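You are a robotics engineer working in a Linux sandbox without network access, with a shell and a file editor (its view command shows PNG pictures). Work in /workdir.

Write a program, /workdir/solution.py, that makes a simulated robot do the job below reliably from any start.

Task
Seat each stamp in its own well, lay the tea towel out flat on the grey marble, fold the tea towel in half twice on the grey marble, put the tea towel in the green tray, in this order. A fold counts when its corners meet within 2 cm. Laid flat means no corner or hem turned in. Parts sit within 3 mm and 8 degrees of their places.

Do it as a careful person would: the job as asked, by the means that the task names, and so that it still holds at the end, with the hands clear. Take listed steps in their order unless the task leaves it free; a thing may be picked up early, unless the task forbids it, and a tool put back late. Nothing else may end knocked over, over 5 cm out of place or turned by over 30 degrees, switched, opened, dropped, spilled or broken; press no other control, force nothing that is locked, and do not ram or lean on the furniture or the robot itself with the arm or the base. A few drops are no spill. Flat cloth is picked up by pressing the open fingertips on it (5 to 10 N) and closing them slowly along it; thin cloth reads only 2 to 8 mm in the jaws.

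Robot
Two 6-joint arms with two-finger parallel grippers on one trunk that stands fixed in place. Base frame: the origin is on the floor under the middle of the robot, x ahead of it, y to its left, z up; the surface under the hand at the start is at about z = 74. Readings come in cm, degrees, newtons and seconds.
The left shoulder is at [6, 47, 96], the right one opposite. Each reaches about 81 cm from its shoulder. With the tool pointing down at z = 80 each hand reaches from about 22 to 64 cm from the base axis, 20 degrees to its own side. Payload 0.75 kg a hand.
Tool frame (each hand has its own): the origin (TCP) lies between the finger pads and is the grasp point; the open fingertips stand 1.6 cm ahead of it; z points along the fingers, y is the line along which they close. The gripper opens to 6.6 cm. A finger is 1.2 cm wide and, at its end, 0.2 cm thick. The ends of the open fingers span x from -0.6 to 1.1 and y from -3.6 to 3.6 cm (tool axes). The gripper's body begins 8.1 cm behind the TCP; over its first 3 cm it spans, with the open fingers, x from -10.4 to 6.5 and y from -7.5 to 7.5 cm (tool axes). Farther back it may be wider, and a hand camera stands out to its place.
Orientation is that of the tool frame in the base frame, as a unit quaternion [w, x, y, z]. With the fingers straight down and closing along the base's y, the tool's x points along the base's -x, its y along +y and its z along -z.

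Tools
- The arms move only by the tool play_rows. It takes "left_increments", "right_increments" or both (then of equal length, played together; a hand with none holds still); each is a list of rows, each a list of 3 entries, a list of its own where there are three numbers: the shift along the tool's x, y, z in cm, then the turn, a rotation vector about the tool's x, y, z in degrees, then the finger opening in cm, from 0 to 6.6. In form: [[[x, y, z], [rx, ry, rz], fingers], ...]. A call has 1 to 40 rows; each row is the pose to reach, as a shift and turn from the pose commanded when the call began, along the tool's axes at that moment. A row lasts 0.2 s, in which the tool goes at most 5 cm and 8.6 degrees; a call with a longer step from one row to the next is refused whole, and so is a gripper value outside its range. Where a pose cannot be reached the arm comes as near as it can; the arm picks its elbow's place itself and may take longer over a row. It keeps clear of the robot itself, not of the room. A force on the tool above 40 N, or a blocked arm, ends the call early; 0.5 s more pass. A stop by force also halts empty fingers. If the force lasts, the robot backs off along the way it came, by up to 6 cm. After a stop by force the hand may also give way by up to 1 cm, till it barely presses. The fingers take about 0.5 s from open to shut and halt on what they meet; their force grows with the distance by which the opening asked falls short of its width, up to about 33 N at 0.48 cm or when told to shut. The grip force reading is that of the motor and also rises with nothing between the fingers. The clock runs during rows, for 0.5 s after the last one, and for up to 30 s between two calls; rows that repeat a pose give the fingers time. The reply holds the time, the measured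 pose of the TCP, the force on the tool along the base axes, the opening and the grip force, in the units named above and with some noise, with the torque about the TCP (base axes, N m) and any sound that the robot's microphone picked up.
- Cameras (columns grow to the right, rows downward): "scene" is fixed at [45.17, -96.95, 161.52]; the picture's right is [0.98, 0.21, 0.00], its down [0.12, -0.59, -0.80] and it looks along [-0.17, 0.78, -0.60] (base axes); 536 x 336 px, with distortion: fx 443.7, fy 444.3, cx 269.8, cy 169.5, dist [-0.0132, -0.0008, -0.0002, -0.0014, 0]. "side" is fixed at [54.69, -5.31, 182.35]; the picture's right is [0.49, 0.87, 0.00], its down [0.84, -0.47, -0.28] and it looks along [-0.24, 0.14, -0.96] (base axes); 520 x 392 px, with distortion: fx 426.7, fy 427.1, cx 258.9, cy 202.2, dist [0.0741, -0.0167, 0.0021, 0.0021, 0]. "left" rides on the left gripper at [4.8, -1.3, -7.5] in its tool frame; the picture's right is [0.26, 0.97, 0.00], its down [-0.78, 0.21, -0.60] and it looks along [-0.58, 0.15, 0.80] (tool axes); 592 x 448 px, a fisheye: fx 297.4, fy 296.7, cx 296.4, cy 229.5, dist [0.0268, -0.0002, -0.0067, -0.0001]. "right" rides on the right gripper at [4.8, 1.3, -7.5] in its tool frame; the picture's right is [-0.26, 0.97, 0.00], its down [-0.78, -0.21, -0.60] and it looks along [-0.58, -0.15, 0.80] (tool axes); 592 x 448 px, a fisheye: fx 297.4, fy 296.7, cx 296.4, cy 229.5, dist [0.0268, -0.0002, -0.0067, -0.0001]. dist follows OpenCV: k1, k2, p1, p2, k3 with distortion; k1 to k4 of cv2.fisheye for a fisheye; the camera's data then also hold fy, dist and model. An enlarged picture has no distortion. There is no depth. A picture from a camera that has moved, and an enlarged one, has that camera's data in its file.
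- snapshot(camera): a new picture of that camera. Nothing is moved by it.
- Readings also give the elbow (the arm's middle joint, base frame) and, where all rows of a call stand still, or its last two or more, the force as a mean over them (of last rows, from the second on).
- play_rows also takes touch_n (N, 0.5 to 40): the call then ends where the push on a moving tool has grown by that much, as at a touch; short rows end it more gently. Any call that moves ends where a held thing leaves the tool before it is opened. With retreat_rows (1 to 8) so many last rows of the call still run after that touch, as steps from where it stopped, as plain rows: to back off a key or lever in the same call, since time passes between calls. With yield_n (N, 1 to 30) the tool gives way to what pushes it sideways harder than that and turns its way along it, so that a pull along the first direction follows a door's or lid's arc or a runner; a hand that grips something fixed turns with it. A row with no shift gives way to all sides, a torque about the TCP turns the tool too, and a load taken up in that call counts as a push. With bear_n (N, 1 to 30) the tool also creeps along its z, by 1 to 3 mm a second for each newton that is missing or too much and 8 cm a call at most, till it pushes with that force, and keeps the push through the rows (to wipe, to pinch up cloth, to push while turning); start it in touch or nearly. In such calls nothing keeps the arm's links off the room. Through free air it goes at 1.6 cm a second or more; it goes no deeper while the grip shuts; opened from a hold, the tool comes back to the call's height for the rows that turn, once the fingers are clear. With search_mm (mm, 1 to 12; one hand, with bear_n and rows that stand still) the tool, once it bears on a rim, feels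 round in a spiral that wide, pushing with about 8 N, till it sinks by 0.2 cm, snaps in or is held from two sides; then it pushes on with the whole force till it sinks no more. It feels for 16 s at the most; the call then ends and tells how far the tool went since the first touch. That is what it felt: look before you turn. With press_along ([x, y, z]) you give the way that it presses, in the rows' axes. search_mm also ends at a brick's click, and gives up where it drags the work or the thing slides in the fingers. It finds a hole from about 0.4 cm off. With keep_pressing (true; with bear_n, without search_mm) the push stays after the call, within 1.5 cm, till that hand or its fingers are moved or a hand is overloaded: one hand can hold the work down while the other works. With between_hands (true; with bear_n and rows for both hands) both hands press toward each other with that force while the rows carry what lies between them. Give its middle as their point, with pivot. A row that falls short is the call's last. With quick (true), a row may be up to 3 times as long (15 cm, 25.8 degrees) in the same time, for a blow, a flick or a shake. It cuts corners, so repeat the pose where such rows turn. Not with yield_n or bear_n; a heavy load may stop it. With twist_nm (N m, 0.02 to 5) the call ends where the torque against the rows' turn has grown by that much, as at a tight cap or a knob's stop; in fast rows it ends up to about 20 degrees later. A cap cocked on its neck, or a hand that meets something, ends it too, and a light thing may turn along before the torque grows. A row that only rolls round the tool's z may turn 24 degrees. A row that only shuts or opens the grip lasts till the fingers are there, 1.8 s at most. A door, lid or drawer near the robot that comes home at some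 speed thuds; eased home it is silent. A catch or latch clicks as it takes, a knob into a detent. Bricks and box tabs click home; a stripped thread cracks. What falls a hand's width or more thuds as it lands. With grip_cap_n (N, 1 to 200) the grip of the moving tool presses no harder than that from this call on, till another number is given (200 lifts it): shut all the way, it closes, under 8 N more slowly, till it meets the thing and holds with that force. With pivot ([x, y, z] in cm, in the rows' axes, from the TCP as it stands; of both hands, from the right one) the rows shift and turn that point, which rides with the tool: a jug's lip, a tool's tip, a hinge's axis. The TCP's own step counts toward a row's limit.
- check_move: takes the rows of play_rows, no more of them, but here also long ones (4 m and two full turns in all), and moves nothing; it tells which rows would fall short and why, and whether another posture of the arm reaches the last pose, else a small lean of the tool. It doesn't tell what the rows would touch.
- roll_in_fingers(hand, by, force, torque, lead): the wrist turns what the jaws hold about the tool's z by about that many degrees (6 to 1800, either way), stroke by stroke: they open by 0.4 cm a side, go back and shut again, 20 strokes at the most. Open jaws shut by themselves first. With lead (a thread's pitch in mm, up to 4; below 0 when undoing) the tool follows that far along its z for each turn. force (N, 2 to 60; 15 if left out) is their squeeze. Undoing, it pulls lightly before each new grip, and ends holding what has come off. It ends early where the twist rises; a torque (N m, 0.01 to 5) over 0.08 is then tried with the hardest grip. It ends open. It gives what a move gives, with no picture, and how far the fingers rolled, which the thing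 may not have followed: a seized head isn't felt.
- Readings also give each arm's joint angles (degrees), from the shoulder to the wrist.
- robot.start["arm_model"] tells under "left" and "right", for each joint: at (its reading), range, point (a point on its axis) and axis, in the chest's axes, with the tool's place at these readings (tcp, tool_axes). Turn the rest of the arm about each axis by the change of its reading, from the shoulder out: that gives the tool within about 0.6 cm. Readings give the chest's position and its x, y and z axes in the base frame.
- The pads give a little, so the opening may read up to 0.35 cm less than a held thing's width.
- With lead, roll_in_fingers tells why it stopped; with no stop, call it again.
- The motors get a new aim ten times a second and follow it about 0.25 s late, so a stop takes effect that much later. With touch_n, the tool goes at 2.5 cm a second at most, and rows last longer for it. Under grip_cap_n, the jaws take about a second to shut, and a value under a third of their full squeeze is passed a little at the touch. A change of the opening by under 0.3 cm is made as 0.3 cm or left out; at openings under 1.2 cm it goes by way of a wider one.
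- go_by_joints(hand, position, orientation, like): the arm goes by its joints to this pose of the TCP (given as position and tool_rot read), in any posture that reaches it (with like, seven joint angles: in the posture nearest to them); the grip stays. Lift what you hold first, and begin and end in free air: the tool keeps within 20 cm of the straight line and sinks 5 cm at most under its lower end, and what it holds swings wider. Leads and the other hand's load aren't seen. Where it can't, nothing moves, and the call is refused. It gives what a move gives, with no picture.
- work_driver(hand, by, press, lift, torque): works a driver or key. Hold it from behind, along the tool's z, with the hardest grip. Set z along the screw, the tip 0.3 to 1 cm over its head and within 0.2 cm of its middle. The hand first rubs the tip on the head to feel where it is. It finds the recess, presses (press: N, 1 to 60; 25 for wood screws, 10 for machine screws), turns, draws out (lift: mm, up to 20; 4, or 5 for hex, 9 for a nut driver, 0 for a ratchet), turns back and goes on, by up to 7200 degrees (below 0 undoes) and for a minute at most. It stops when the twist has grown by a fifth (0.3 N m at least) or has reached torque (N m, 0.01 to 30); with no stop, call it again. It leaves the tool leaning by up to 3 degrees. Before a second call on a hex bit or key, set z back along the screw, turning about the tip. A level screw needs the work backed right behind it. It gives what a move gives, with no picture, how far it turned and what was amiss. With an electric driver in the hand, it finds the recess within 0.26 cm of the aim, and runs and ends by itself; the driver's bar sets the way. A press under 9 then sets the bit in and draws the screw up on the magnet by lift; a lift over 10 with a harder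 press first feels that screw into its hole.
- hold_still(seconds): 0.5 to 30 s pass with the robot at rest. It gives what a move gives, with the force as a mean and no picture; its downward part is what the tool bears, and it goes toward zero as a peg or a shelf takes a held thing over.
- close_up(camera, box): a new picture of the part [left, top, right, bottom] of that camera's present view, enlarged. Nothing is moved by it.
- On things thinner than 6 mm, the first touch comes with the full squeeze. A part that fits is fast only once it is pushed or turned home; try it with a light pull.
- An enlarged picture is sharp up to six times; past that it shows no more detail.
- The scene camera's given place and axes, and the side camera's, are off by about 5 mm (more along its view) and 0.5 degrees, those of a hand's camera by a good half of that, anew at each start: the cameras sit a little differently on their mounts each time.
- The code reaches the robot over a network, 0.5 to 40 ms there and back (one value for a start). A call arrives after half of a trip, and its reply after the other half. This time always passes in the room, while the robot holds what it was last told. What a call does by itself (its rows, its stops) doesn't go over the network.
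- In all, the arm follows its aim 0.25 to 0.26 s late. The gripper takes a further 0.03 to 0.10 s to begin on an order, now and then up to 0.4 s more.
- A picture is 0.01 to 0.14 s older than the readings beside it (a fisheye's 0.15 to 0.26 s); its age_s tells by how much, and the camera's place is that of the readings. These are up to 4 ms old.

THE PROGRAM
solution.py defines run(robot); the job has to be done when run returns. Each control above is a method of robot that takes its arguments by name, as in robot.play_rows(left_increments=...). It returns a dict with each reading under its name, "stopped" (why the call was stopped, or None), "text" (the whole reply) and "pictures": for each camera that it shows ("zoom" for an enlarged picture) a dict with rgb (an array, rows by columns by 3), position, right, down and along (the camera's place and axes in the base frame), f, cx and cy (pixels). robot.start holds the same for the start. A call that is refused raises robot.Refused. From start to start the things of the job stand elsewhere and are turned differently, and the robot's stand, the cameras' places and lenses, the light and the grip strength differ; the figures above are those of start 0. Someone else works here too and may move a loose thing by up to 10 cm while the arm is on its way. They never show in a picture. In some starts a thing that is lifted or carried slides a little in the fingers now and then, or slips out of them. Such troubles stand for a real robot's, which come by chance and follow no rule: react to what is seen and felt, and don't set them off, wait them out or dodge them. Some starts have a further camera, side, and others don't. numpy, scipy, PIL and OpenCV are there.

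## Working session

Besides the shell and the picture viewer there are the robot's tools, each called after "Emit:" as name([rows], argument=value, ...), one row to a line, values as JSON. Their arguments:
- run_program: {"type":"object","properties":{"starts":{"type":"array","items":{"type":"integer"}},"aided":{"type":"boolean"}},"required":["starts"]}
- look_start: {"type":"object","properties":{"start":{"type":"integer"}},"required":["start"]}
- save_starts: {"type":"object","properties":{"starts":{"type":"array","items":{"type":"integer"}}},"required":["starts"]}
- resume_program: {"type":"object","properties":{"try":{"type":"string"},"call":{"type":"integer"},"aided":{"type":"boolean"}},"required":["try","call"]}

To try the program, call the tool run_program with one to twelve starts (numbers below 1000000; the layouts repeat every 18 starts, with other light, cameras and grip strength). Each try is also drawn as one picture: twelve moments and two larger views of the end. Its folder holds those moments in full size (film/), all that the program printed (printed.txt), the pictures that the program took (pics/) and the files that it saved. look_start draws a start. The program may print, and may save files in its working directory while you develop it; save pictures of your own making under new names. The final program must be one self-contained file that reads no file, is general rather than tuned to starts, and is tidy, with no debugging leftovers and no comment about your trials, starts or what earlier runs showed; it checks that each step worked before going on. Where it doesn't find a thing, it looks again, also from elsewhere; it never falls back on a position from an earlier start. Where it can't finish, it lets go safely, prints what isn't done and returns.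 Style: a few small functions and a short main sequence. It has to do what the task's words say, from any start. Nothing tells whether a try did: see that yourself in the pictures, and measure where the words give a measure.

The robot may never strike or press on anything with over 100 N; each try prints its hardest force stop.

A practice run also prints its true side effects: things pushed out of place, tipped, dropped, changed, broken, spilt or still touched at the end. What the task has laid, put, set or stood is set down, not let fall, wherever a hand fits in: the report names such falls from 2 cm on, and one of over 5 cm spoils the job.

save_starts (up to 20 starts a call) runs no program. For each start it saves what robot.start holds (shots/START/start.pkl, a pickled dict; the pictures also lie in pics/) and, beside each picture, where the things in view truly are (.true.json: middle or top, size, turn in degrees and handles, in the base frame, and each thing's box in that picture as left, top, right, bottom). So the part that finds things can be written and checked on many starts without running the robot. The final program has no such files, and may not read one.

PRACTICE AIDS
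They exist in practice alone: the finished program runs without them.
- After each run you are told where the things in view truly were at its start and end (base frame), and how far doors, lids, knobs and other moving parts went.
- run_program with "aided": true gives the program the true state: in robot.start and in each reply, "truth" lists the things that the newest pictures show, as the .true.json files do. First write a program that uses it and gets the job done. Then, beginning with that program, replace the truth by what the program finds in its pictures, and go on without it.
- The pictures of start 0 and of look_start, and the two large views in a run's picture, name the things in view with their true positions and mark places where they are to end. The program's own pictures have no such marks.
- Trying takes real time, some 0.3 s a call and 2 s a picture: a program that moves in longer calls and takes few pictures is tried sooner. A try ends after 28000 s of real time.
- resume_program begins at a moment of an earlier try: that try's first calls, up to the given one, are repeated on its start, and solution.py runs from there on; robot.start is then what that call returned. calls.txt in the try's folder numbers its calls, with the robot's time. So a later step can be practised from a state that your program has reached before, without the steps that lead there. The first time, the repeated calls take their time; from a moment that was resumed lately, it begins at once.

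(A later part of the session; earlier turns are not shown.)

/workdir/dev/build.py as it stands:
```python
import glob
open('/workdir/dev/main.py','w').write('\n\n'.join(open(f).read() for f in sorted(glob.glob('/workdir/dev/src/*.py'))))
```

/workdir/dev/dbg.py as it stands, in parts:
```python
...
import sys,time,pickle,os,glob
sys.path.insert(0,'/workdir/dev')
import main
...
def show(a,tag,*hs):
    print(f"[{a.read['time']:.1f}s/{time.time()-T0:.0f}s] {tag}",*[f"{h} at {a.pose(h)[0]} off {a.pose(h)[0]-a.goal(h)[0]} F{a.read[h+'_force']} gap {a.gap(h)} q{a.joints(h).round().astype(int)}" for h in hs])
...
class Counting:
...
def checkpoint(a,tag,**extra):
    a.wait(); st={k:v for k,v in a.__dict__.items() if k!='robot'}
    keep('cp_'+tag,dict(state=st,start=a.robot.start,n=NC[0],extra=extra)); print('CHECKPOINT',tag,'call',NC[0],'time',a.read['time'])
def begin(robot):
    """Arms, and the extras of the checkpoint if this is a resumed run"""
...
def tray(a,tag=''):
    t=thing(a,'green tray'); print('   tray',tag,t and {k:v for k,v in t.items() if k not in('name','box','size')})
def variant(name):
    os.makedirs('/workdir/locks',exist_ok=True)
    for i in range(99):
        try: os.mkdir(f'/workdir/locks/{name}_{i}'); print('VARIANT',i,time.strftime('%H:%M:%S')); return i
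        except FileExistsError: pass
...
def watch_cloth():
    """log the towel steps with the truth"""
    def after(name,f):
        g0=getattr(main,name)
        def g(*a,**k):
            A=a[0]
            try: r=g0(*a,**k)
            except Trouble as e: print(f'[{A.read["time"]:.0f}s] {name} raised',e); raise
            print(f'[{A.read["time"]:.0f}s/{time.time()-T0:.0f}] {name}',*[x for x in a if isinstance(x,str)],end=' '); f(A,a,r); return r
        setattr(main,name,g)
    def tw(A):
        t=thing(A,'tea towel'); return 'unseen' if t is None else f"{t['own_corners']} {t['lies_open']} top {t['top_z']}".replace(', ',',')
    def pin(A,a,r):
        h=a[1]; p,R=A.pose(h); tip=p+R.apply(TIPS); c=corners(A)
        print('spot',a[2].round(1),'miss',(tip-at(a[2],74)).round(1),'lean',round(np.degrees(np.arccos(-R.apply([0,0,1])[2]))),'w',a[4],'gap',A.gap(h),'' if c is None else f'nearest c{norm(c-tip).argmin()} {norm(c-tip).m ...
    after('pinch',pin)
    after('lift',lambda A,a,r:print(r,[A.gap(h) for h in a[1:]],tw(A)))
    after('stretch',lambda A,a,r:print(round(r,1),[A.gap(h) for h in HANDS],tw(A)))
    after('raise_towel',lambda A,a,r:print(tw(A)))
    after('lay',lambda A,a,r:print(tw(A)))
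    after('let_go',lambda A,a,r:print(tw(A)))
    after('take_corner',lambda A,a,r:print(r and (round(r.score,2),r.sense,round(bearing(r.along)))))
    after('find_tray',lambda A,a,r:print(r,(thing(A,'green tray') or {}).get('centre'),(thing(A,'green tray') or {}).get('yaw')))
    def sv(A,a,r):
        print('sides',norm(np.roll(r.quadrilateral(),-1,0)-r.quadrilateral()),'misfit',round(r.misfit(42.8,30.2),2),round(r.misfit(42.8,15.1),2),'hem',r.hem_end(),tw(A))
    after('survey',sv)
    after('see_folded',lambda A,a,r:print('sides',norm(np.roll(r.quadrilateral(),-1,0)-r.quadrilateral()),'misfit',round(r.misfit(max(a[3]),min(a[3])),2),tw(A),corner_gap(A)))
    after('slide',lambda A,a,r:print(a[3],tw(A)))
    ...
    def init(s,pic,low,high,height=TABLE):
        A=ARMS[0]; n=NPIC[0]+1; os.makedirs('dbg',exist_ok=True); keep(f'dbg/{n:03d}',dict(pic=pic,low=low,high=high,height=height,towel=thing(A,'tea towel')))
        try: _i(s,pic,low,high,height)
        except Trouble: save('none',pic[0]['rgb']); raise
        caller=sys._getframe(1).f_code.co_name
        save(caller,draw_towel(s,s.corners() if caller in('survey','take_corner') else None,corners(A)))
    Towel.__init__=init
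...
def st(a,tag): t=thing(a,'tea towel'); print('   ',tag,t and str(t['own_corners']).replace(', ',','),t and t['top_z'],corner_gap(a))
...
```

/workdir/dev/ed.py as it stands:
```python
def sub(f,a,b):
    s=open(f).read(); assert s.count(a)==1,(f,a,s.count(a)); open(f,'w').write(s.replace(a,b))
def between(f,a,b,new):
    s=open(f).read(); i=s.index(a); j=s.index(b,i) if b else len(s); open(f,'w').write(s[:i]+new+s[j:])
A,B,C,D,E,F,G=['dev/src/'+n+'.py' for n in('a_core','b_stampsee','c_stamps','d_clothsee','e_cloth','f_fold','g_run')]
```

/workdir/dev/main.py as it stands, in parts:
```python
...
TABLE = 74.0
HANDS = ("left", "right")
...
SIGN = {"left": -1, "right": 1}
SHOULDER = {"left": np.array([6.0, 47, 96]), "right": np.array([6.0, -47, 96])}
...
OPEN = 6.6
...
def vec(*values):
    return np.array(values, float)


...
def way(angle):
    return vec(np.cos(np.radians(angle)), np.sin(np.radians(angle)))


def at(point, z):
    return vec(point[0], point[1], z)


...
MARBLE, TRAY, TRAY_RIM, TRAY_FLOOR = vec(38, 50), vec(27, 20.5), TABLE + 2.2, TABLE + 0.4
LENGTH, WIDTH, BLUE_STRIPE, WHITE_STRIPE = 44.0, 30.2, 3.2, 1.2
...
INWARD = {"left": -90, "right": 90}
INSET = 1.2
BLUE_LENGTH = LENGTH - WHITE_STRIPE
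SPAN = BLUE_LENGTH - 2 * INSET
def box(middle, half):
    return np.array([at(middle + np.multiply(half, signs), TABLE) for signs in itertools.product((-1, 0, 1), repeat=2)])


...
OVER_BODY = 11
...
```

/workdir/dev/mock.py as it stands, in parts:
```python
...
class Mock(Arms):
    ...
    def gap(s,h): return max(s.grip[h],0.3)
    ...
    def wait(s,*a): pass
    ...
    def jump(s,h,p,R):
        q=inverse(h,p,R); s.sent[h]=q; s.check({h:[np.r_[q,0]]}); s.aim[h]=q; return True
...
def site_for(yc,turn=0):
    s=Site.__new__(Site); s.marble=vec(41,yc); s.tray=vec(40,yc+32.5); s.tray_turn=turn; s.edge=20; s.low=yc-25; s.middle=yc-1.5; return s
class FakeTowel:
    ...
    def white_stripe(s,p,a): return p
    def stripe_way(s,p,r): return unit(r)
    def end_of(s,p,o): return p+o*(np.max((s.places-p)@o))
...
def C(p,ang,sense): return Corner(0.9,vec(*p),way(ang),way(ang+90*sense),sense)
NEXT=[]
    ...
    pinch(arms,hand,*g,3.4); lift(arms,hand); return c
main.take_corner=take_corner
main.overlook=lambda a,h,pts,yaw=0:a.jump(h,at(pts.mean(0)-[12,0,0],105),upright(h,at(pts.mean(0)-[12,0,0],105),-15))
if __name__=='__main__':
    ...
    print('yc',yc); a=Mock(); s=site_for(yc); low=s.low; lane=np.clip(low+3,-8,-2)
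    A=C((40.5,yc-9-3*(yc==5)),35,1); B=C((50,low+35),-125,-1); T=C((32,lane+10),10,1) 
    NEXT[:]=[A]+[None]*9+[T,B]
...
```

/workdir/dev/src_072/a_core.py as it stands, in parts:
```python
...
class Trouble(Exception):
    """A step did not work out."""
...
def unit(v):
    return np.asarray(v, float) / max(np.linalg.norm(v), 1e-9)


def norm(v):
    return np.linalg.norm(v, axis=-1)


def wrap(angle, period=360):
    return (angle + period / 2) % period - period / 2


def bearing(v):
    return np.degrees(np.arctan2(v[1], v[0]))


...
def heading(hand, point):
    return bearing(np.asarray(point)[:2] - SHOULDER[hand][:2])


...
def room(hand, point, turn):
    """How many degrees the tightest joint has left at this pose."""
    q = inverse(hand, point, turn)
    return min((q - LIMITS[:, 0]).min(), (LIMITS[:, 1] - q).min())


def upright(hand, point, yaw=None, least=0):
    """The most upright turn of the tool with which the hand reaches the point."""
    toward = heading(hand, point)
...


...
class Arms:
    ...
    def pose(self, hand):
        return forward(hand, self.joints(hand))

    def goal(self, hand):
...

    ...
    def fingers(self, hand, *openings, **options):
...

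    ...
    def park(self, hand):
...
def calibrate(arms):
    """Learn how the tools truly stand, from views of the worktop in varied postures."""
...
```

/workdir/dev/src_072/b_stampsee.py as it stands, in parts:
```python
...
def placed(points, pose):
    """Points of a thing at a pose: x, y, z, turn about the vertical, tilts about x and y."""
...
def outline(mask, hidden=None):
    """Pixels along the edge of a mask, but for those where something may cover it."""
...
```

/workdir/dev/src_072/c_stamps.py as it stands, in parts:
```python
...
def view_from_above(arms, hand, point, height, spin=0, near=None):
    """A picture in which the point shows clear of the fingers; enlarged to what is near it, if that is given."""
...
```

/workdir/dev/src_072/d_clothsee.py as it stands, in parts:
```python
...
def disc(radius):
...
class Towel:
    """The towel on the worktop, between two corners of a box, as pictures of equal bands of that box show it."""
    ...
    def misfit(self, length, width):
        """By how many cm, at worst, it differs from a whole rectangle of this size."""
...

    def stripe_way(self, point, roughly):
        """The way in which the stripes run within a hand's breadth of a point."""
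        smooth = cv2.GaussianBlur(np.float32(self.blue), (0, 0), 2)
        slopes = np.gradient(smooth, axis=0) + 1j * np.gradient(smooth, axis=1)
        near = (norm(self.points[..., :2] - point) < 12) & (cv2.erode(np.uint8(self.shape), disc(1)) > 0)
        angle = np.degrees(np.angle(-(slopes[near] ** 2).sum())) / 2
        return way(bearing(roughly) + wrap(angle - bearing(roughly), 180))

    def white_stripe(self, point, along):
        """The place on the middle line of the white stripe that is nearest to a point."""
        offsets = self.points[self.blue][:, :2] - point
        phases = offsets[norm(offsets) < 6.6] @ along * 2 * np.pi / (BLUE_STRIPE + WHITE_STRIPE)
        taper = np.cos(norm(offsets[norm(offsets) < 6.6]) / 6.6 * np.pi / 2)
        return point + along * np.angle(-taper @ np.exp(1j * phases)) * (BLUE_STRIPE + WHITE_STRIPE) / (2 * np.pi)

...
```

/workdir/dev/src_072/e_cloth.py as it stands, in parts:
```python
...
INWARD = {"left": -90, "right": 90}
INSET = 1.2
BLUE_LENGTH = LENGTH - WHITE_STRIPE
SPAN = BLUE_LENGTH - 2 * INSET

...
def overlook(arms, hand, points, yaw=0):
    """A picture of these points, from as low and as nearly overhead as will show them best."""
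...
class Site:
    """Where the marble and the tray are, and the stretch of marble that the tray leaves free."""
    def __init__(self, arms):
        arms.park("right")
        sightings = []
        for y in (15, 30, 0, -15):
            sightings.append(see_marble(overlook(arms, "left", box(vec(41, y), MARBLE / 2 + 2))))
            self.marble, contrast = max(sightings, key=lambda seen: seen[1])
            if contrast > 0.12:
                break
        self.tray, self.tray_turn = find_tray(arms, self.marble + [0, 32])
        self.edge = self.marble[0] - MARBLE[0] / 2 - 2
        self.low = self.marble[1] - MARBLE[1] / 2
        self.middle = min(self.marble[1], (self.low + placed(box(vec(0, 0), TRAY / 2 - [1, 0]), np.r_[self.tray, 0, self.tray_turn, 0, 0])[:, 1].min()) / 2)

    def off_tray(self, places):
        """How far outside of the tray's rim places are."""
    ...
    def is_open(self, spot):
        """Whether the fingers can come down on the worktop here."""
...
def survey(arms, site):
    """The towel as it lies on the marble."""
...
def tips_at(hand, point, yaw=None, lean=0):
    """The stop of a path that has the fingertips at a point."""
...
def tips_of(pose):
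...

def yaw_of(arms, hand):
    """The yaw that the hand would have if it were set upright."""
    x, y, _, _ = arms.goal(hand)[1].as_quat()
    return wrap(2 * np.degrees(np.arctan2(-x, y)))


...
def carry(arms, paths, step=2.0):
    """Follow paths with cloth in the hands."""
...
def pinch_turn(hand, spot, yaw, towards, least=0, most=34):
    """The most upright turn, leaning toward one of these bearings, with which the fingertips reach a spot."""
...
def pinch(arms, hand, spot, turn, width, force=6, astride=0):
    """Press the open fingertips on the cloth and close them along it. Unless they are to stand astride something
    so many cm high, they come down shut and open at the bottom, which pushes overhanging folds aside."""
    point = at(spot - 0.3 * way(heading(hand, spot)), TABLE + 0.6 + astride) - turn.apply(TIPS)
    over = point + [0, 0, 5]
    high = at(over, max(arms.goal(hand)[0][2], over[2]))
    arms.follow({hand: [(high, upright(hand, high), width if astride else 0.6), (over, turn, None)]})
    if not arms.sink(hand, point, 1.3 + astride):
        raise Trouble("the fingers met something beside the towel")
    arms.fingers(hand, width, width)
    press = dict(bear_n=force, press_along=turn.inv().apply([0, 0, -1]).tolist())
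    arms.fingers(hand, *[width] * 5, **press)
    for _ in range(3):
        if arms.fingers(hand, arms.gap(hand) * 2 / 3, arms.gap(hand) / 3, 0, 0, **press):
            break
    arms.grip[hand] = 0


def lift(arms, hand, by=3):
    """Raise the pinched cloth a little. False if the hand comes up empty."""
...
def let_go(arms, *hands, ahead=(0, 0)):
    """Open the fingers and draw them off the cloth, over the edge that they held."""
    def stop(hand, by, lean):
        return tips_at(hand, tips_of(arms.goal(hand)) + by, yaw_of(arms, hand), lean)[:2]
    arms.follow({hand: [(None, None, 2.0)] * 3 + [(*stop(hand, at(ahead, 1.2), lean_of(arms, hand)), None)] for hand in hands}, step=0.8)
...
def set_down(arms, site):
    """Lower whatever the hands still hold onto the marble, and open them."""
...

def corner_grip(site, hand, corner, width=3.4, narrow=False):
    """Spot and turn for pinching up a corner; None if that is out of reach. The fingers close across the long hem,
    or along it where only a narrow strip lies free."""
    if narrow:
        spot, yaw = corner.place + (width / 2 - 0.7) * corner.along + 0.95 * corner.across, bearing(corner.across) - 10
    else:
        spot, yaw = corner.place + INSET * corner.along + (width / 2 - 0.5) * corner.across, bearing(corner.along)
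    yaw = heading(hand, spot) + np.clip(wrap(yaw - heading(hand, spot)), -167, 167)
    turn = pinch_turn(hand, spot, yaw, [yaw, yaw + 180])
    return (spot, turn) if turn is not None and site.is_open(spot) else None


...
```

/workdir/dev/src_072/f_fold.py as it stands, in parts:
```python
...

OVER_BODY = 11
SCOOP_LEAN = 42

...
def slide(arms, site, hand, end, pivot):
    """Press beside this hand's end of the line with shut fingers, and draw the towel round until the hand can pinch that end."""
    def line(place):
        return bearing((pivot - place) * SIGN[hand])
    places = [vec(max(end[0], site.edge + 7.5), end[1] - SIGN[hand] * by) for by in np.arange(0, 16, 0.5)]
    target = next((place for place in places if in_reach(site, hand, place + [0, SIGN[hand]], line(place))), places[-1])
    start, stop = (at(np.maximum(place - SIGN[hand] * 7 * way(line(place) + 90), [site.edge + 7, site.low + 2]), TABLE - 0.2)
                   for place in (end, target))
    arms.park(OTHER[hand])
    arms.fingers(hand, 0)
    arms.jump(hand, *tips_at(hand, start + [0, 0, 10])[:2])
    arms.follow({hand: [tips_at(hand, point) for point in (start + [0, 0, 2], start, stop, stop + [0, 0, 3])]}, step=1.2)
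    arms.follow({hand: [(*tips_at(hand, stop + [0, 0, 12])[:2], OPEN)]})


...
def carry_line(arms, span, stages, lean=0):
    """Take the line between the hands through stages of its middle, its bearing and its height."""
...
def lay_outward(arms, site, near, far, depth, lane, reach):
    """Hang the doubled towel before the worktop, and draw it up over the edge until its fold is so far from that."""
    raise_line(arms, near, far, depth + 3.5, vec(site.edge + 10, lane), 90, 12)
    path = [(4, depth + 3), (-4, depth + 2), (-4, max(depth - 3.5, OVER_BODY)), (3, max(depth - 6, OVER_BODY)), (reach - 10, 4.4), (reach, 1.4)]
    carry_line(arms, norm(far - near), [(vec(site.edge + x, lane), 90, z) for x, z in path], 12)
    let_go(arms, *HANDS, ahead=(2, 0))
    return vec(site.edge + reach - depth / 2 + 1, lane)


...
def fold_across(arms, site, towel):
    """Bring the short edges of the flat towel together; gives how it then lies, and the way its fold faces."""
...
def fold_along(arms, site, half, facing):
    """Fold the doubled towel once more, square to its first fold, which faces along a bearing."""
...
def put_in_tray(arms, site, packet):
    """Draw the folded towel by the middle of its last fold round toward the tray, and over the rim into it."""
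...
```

```bash
cd /workdir; cat > /tmp/ed1.py <<'E'
import sys; sys.path.insert(0,'dev')
from ed import *
sub(E,'''def yaw_of(arms, hand):
    """The yaw that the hand would have if it were set upright."""
    x, y, _, _ = arms.goal(hand)[1].as_quat()
''','''def yaw_of(turn):
    """The yaw that a tool would have if it were set upright."""
    x, y, _, _ = turn.as_quat()
''')
sub(E,"[(high, upright(hand, high), width if astride else 0.6)","[(high, upright(hand, high, yaw_of(turn)), width if astride else 0.6)")
sub(E,"tips_of(arms.goal(hand)) + by, yaw_of(arms, hand), lean)","tips_of(arms.goal(hand)) + by, yaw_of(arms.goal(hand)[1]), lean)")
sub(E,"self.middle = min(self.marble[1], (self.low + placed(box(vec(0, 0), TRAY / 2 - [1, 0]), np.r_[self.tray, 0, self.tray_turn, 0, 0])[:, 1].min()) / 2)",
"""rim = placed(box(vec(0, 0), TRAY / 2 - [1, 0]), np.r_[self.tray, 0, self.tray_turn, 0, 0])[:, 1].min()
        self.middle = min(self.low + LENGTH / 2 + 1.3, (self.low + rim) / 2)""")
between(E,"def corner_grip(",None,'''def long_hem_grip(corner, width, inward=0):
    """Spot and yaw for fingers that close across the long hem at a corner."""
    return corner.place + (INSET + inward) * corner.along + (width / 2 - 0.5 + inward) * corner.across, bearing(corner.along)


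def short_hem_grip(corner, width):
    """The same across the short hem, which needs only a narrow strip to lie free."""
    return corner.place + (width / 2 - 0.7) * corner.along + 0.95 * corner.across, bearing(corner.across) - 10


def inner_grip(corner, width):
    """A grip so far inside of a corner that it leaves no crease in the hems."""
    return long_hem_grip(corner, width, 2.2)


def reach_for(site, hand, spot, yaw):
    """Spot and turn for a pinch; None if that is out of reach."""
    yaw = heading(hand, spot) + np.clip(wrap(yaw - heading(hand, spot)), -167, 167)
    turn = pinch_turn(hand, spot, yaw, [yaw, yaw + 180])
    return (spot, turn) if turn is not None and site.is_open(spot) else None


def take_corner(arms, site, hand, near, reach, suits, grip=long_hem_grip):
    """Pick up the best corner that a close look shows within some cm of a place; gives it, or None."""
    for width in (3.4, 4.2, 5.0):
        for _ in range(3):
            picture = view_from_above(arms, hand, near, 89 + reach / 2, 0, box(near, reach + 6))
            corners = [c for c in Towel([picture], near - reach - 8, near + reach + 8).corners()
                       if c.score > 0.4 and norm(c.place - near) < reach and suits(c) and reach_for(site, hand, *grip(c, width))]
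            if not corners:
                return None
            corner, centred = corners[0], norm(corners[0].place - near) < 4
            near, reach = corner.place, 5
            if centred:
                break
        pinch(arms, hand, *reach_for(site, hand, *grip(corner, width)), width, force=2 * width)
        if lift(arms, hand) and arms.gap(hand) > 0.14:
            return corner
        arms.fingers(hand, OPEN)
    return None


def take_first_corner(arms, site, towel):
    """Pick the towel up with the left hand by a corner from which the short hem runs to the left of the long one."""
    def suits(corner):
        return corner.score > 0.5 and corner.sense > 0
    places = [towel.outline[site.off_tray(towel.outline).argmax()]] + [corner.place for corner in towel.corners() if suits(corner)]
    places = [place for place in places if norm(place - SHOULDER["left"][:2]) < 70][:3]
    return any(take_corner(arms, site, "left", place, 7, suits, short_hem_grip) for place in places)


def take_fold(arms, site, towel):
    """Pinch the towel with the left hand as near to the tray as the fingers have room."""
    inner = towel.points[cv2.erode(np.uint8(towel.shape), disc(2)) > 0][::7, :2]
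    for spot in inner[np.argsort(site.off_tray(inner))]:
        grip = site.off_tray(spot) > 3 and reach_for(site, "left", spot, heading("left", spot))
        if grip:
            view_from_above(arms, "left", spot, 90)
            pinch(arms, "left", *grip, 5.5, force=10, astride=1.4)
            return lift(arms, "left")
    return False


def trail(arms, site, spin):
    """The left hand lets the towel hang, and draws its lower end up over the worktop's edge; gives about where that end lies."""
    start = vec(site.edge - 2.5, np.clip(site.low + 3, -8, -2))
    here, turn = arms.goal("left")
    before = wrap(yaw_of(turn) - heading("left", here))

    def held(place, z, share=1):
        return tips_at("left", at(place, TABLE + z), heading("left", place) + before + share * (spin - before))
    arms.park("right")
    rise = [held(here, z, 0) for z in (22, 40) if TABLE + z > here[2]]
    carry(arms, {"left": rise + [held(start + [out, 0], 54, share) for out, share in ((12, 0), (5, 0.5), (0, 1))]}, step=3)
    arms.wait(1)
    carry(arms, {"left": [held(start + offset, z) for offset, z in (((0, 0), 45), ((12, 5.6), 42), ((34.5, 28), 31))]})
    return start + [13, 10]


def shake_out(arms, site, towel):
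    """Lift the heap straight up by any fold, and lay it down trailing, which brings out a corner."""
    if not take_fold(arms, site, towel):
        raise Trouble("the towel could not be picked up")
    trail(arms, site, 0)
    carry(arms, {"left": [tips_at("left", vec(48, site.middle + 6, TABLE + 4), INWARD["left"])]})
    let_go(arms, "left")


def take_far_corner(arms, site):
    """The right hand takes the corner that trails farthest behind the left hand, whichever face it shows."""
    def suits(corner):
        chord = tips_of(arms.goal("left")) - at(corner.place, TABLE)
        return corner.score > least and norm(chord) > 42 and unit(corner.along + corner.across) @ unit(chord[:2]) > 0.7
    for spin, least in ((-42, 0.6), (5, 0.6), (-90, 0.5), (50, 0.4)):
        if take_corner(arms, site, "right", trail(arms, site, spin), 13, suits, inner_grip):
            return
    raise Trouble("no trailing corner of the towel was found")


def stretch(arms, right, most, yaws):
    """Hang the towel between the hands and part them until it is taut; gives their distance then."""
    def apart(pose):
        return norm(tips_of(pose("left")) - tips_of(pose("right")))

    def halfway(hand):
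        point, turn = arms.goal(hand)
        return tips_at(hand, at((point + ends[hand]) / 2, TABLE + 24), yaws[hand] + wrap(yaw_of(turn) - yaws[hand]) / 2)
    first = np.clip(apart(arms.pose) - 1, 26, most - 5)
    ends = {"right": right, "left": right + [0, first, 0]}
    carry(arms, {hand: [halfway(hand), tips_at(hand, ends[hand], yaws[hand])] for hand in HANDS})
    lags = []
    for span in np.linspace(first, most, int((most - first) / 1.4) + 2)[1:]:
        carry(arms, {"left": [tips_at("left", right + [0, span, 0], yaws["left"])], "right": [(None, None, None)]})
        lags.append(span - apart(arms.pose))
        if lags[-1] > min(lags) + 0.8:
            break
    return apart(arms.pose)


def over_edge(depth, reach):
    """Distances from the worktop's edge, and heights, that draw cloth hanging so deep up over that edge."""
    return [(4, depth + 3), (-4, depth + 2), (-4, max(depth - 3.5, OVER_BODY)), (3, max(depth - 6, OVER_BODY)), (reach - 10, 4.4), (reach, 1.4)]


def lay(arms, site, right, most, path, yaws=INWARD, left_clear=0):
    """Stretch what the hands hold and lay it down, trailing, along distances from the worktop's edge and heights."""
    span = stretch(arms, vec(site.edge + np.clip(path[0][0], 8, 30), right, TABLE + 33), most, yaws) - 0.6
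    carry(arms, {"right": [tips_at("right", vec(site.edge + x, right, TABLE + z), yaws["right"]) for x, z in path],
                 "left": [tips_at("left", vec(site.edge + x, right + span, TABLE + max(z, left_clear)), yaws["left"]) for x, z in path]})


def take_long_edge(arms, site):
    """Lay the towel down double along a diagonal; the left hand keeps its corner, and the right takes the tip of the upper flap."""
    take_far_corner(arms, site)
    lay(arms, site, site.low + 3, 45.5, over_edge(23.5, 33.5), {"left": -60, "right": 90}, left_clear=4)
    let_go(arms, "right")
    kept = tips_of(arms.goal("left"))[:2]
    tip = kept + 42 * way(-122)
    towel = Towel([overlook(arms, "right", box(tip + [9, 6], 16), 30)], tip - 12, tip + 28)
    if abs(towel.stripe_way(tip + 19 * way(48), way(-32), 5) @ way(-32)) < 0.8:
        raise Trouble("the wrong flap of the towel lies on top")
    if not take_corner(arms, site, "right", tip, 9, lambda corner: corner.sense < 0 and corner.along @ unit(kept - corner.place) > 0.85):
        raise Trouble("no long edge of the towel lies free")


def long_edge(site, towel):
    """Two corners with a whole long edge between them, if the hands can reach them."""
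    corners = [corner for corner in towel.corners() if corner.score > 0.6]
    edges = []
    for left, right in itertools.permutations(corners, 2):
        edge, chord = {"right": right, "left": left}, left.place - right.place
        if (abs(norm(chord) - BLUE_LENGTH) < 2.5 and chord[1] > 20 and min(right.along @ unit(chord), -left.along @ unit(chord)) > 0.9
                and right.sense != left.sense and all(reach_for(site, hand, *long_hem_grip(edge[hand], 3.4)) for hand in HANDS)):
            edges.append(edge)
    return max(edges, key=lambda edge: min(corner.score for corner in edge.values()), default=None)


def lay_flat(arms, site, outward, yaws):
    """Lay the towel down by the long edge that the hands hold, with the same face up as where they took it."""
    path = over_edge(26.5, 33.5) if outward else [(41, 30), (34, 25), (15, 8), (7.5, 1.5)]
    lay(arms, site, site.middle - LENGTH / 2 + INSET, SPAN + 0.3, path, yaws)
    let_go(arms, *HANDS, ahead=(2 if outward else -1.5, 0))


def open_further(arms, site, towel):
    """Do what brings the towel nearer to lying flat."""
    edge = long_edge(site, towel)
    if edge:
        if not all(take_corner(arms, site, hand, corner.place, 4, lambda seen: seen.sense == corner.sense) for hand, corner in edge.items()):
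            raise Trouble("the corners of the towel were not caught")
        lay_flat(arms, site, edge["right"].sense > 0, INWARD)
    elif site.off_tray(towel.places).min() > -0.5 and take_first_corner(arms, site, towel):
        take_long_edge(arms, site)
        lay_flat(arms, site, False, {"left": -10, "right": 90})
    else:
        shake_out(arms, site, towel)


def spread(arms, site):
    """Lay the towel out flat; gives how it then lies."""
    for _ in range(ROUNDS[0]):
        towel = survey(arms, site)
        if towel.misfit(BLUE_LENGTH, WIDTH) < 1.5:
            return towel
        try:
            open_further(arms, site, towel)
        except Trouble as trouble:
            print(f"{trouble}; starting anew")
            set_down(arms, site)
    towel = survey(arms, site)
    if towel.misfit(BLUE_LENGTH, WIDTH) < 1.6:
        return towel
    raise Trouble("the towel could not be laid flat")


ROUNDS = [2]
HOOK = [lambda tag: None]
''')
sub(E,"INSET = 1.2\n","INSET = 1.2\nOVER_BODY = 11\n")
sub(F,"OVER_BODY = 11\n","")
sub(F,"""    path = [(4, depth + 3), (-4, depth + 2), (-4, max(depth - 3.5, OVER_BODY)), (3, max(depth - 6, OVER_BODY)), (reach - 10, 4.4), (reach, 1.4)]
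    carry_line(arms, norm(far - near), [(vec(site.edge + x, lane), 90, z) for x, z in path], 12)""","""    carry_line(arms, norm(far - near), [(vec(site.edge + x, lane), 90, z) for x, z in over_edge(depth, reach)], 12)""")
sub(F,"place + [0, SIGN[hand]], line(place))","place + [0, 2 * SIGN[hand]], line(place))")
sub(D,'''    def stripe_way(self, point, roughly):
        """The way in which the stripes run within a hand's breadth of a point."""''','''    def stripe_way(self, point, roughly, within=12):
        """The way in which the stripes run near a point."""''')
sub(D,"- point) < 12) &","- point) < within) &")
E
python3 /tmp/ed1.py && python3 dev/build.py; sed -n '70,200p' dev/mock.py; grep -n "def view_from_above" -A12 dev/src/c_stamps.py
```

```text
    main.survey=lambda a,s:FakeTowel(vec(40,yc),(20,36),cs=[B])
    try:
        take_long_edge(a,s,FakeTowel(vec(40,yc+1),(4,30),cs=[A])); lay(a,s,s.middle-SPAN/2,SPAN+.5,True); let_go(a,*HANDS,ahead=(2,0))
    except Trouble as e: print('TROUBLE',e)
    print('  first spin'); a=Mock(); NEXT[:]=[A,T,B]; take_long_edge(a,s,FakeTowel(vec(40,yc+1),(4,30),cs=[A]))
    print('  folds'); a=Mock(); a.park('right')
    main.close_view=lambda a,h,p:(view_from_above(a,h,p,88),FakeTowel(p,(4.4,4.4)))[1]
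    main.on_middle=lambda t,p,o,h:p
    ENDS={'right':vec(27.5,s.middle),'left':vec(54,s.middle)}
    main.middle_line=lambda t,h:dict(ENDS)
    def sl(a,site,hand,end,pivot):
        f=a.follow; seen=[]
        a.follow=lambda p,**k:(seen.append(p),f(p,**k))[1]; SL(a,site,hand,end,pivot); a.follow=f
        p,q=(tips_of(seen[0][hand][k])[:2] for k in (1,2)); ang=bearing(q-pivot)-bearing(p-pivot); ENDS[hand]=end+[0,q[1]-p[1]]; print('   slide',hand,p,q,ENDS)
    SL=globals().setdefault('SL',main.slide); main.slide=sl
    main.see_folded=lambda a,s,near,size:(a.park('right'),FakeTowel(near,size))[1]
    main.find_tray=lambda a,n:(n,0); main.Towel=lambda *k:None
    try:
        half,facing=fold_across(a,s,FakeTowel(vec(40.4,s.middle),(30.2,42.8))); print('   half',half.mid,facing); pk=fold_along(a,s,half,facing); put_in_tray(a,s,pk); print('  ok',pk.mid)
    except Trouble as e: print('TROUBLE',e)
40:def view_from_above(arms, hand, point, height, spin=0, near=None):
41-    """A picture in which the point shows clear of the fingers; enlarged to what is near it, if that is given."""
42-    yaw = heading(hand, point) + spin
43-    place = at(point[:2] + 1.5 * way(yaw), height)
44-    turn = upright(hand, place, yaw)
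45-    if norm(arms.goal(hand)[0] - place) > 25:
46-        arms.jump(hand, place, turn)
47-    else:
48-        arms.follow({hand: [(at(arms.goal(hand)[0], max(arms.goal(hand)[0][2], 84)), None, None), (place, turn, None)]})
49-    return arms.look(hand, near)
50-
51-
52-def measure_holder(arms, holder, empty):
```

```bash
cd /workdir; cat > /tmp/ed2.py <<'E'
import sys; sys.path.insert(0,'dev')
from ed import *
sub(E,"tip + 19 * way(48)","tip + 20 * way(35)")
sub(E,"norm(chord) > 42 and","norm(chord) > 40.5 and")
sub(E,"(15, 8), (7.5, 1.5)]","(15.5, 8), (8.2, 1.5)]")
M='dev/mock.py'
between(M,"def take_corner(","main.take_corner=",'''def take_corner(arms,site,hand,near,reach,suits=lambda c:True,grip=long_hem_grip):
    c=NEXT.pop(0)
    if c is None: view_from_above(arms,hand,near,89+reach/2); return None
    view_from_above(arms,hand,near,89+reach/2); g=reach_for(site,hand,*grip(c,3.4))
    if not g or not suits(c): print('   NOGRIP',hand,c.place,bool(g),near); NEXT.insert(0,c); return None
    pinch(arms,hand,*g,3.4); lift(arms,hand); return c
''')
sub(M,"main.overlook=lambda a,h,pts,yaw=0:a.jump(h,at(pts.mean(0)-[12,0,0],105),upright(h,at(pts.mean(0)-[12,0,0],105),-15))","main.overlook=lambda a,h,pts,yaw=0:a.jump(h,at(pts.mean(0)-[12,0,0],105),upright(h,at(pts.mean(0)-[12,0,0],105),15*SIGN[h]+yaw))")
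sub(M,"s.middle=yc-1.5","s.middle=yc-1.7")
sub(M,"def stripe_way(s,p,r):","def stripe_way(s,p,r,w=0):")
between(M,"    A=C((40.5","    print('  folds')",'''    A=C((40.5,yc-9-3*(yc==5)),35,1); B=C((31,low+13),58,-1); T=C((28,lane+8),80,-1); T2=C((31,lane+5),15,1)
    main.Towel=lambda *k:FakeTowel(vec(40,yc),(20,36))
    for seq in ([A]+[None]*3+[T,B],[A,T,B],[A,T2,B]):
        print('  seq',len(seq)); NEXT[:]=seq; a=Mock()
        try: open_further(a,s,FakeTowel(vec(40,yc+1),(4,30),cs=[A]))
        except Trouble as e: print('TROUBLE',e)
    for near in (1,0):
        x=27 if near else 56; E=[C((x,low+44),-90,1 if near else -1),C((x,low+1.5),90,-1 if near else 1)]
        print('  edge',near); NEXT[:]=E[::-1]; a=Mock()
        try: open_further(a,s,FakeTowel(vec(40,yc+1),(4,30),cs=E))
        except (Trouble,Exception) as e: print('TROUBLE',repr(e))
    print('  shake'); a=Mock(); main.take_fold=lambda a,s,t:(view_from_above(a,'left',vec(38,yc+18),90),pinch(a,'left',*reach_for(s,'left',vec(38,yc+18),-20),5.5,10,1.4),lift(a,'left'))
    shake_out(a,s,None)
''')
E
python3 /tmp/ed2.py && python3 dev/build.py && python3 dev/mock.py
```

```text
yc 15
  seq 6
  seq 3
  seq 3
  edge 1
  edge 0
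  shake
  folds
   slide right [27.5  6.3] [28.8  1.4] {'right': array([27.5,  8.4]), 'left': array([54. , 13.3])}
   half [37.1  6.3] 0
   NEAR ['send', 'carry_line'] 18.8
   NEAR ['send', 'carry_line'] 18.1
  ok [32.2 12. ]
yc 25
  seq 6
   KEEPOUT ['send', 'let_go'] left 0.1 [26.9 42.6 78.4]
   KEEPOUT ['send', 'let_go'] left 0.1 [26.9 42.6 78.4]
  seq 3
   KEEPOUT ['send', 'let_go'] left 0.1 [26.9 42.6 78.4]
   KEEPOUT ['send', 'let_go'] left 0.1 [26.9 42.6 78.4]
  seq 3
   KEEPOUT ['send', 'let_go'] left 0.1 [26.9 42.6 78.4]
   KEEPOUT ['send', 'let_go'] left 0.1 [26.9 42.6 78.4]
  edge 1
   KEEPOUT ['send', 'let_go'] left 0.3 [26.7 42.3 78.4]
   KEEPOUT ['send', 'let_go'] left 0.3 [26.7 42.3 78.4]
  edge 0
   NOGRIP right [56. 44.] False [30.5  8. ]
   NOGRIP right [56. 44.] False [30.5  8. ]
   NOGRIP right [56. 44.] False [30.5  8. ]
   NOGRIP right [56. 44.] False [30.5  8. ]
TROUBLE Trouble('no trailing corner of the towel was found')
  shake
  folds
   slide right [27.5 16.3] [30.8  3.1] {'right': array([27.5, 10.1]), 'left': array([54. , 23.3])}
   half [41.8 12.5] -90
  ok [32.2 13. ]
yc 5
  seq 6
  seq 3
  seq 3
  edge 1
  edge 0
  shake
  folds
   slide left [54.  10.3] [52.2 17.1] {'right': array([27.5,  3.3]), 'left': array([54. , 10.1])}
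   half [37.1  3. ] 0
   NEAR ['send', 'carry_line'] 17.5
   NEAR ['send', 'carry_line'] 17.3
  ok [32.2  2. ]
```

```bash
cd /workdir; cat > solution.py <<'E'
import sys; sys.path.insert(0,'/workdir/dev')
from dbg import *
def run(robot):
    a,cp=begin(robot); watch_cloth(); v=variant('r073')
    main.HOOK[0]=lambda tag:(show(a,tag,'left'),st(a,tag))
    main.ROUNDS[0]=2
    g=main.middle_line
    main.middle_line=lambda *k:(lambda r:(print('     middle line',r),r)[1])(g(*k))
    try:
        main.calibrate(a); site=main.Site(a); print('site',site.marble,site.tray,site.middle)
        towel=main.spread(a,site); checkpoint(a,'flat',site=site,seen=towel)
        if a.read['time']>290: return
        half,facing=main.fold_across(a,site,towel); checkpoint(a,'half',site=site,seen=half,facing=facing)
        packet=main.fold_along(a,site,half,facing); checkpoint(a,'packet',site=site,seen=packet)
        main.put_in_tray(a,site,packet); st(a,'end'); tray(a)
    except (Trouble,robot.Refused) as e:
        print('FAILED',repr(e))
    except Exception:
        import traceback; print(traceback.format_exc())
E
python3 - <<'E'
import sys; sys.path.insert(0,'dev')
from ed import *
sub('dev/dbg.py',"    after('raise_towel',lambda A,a,r:print(tw(A)))\n","    after('trail',lambda A,a,r:print(a[2],tw(A)))\n")
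sub('dev/dbg.py',"caller in('survey','take_corner')","caller in('survey','take_corner','take_long_edge')")
E
python3 -c "
import sys; sys.path.insert(0,'/workdir/dev')
import dbg; dbg.watch_cloth(); print('ok')"
```

```text
ok
```

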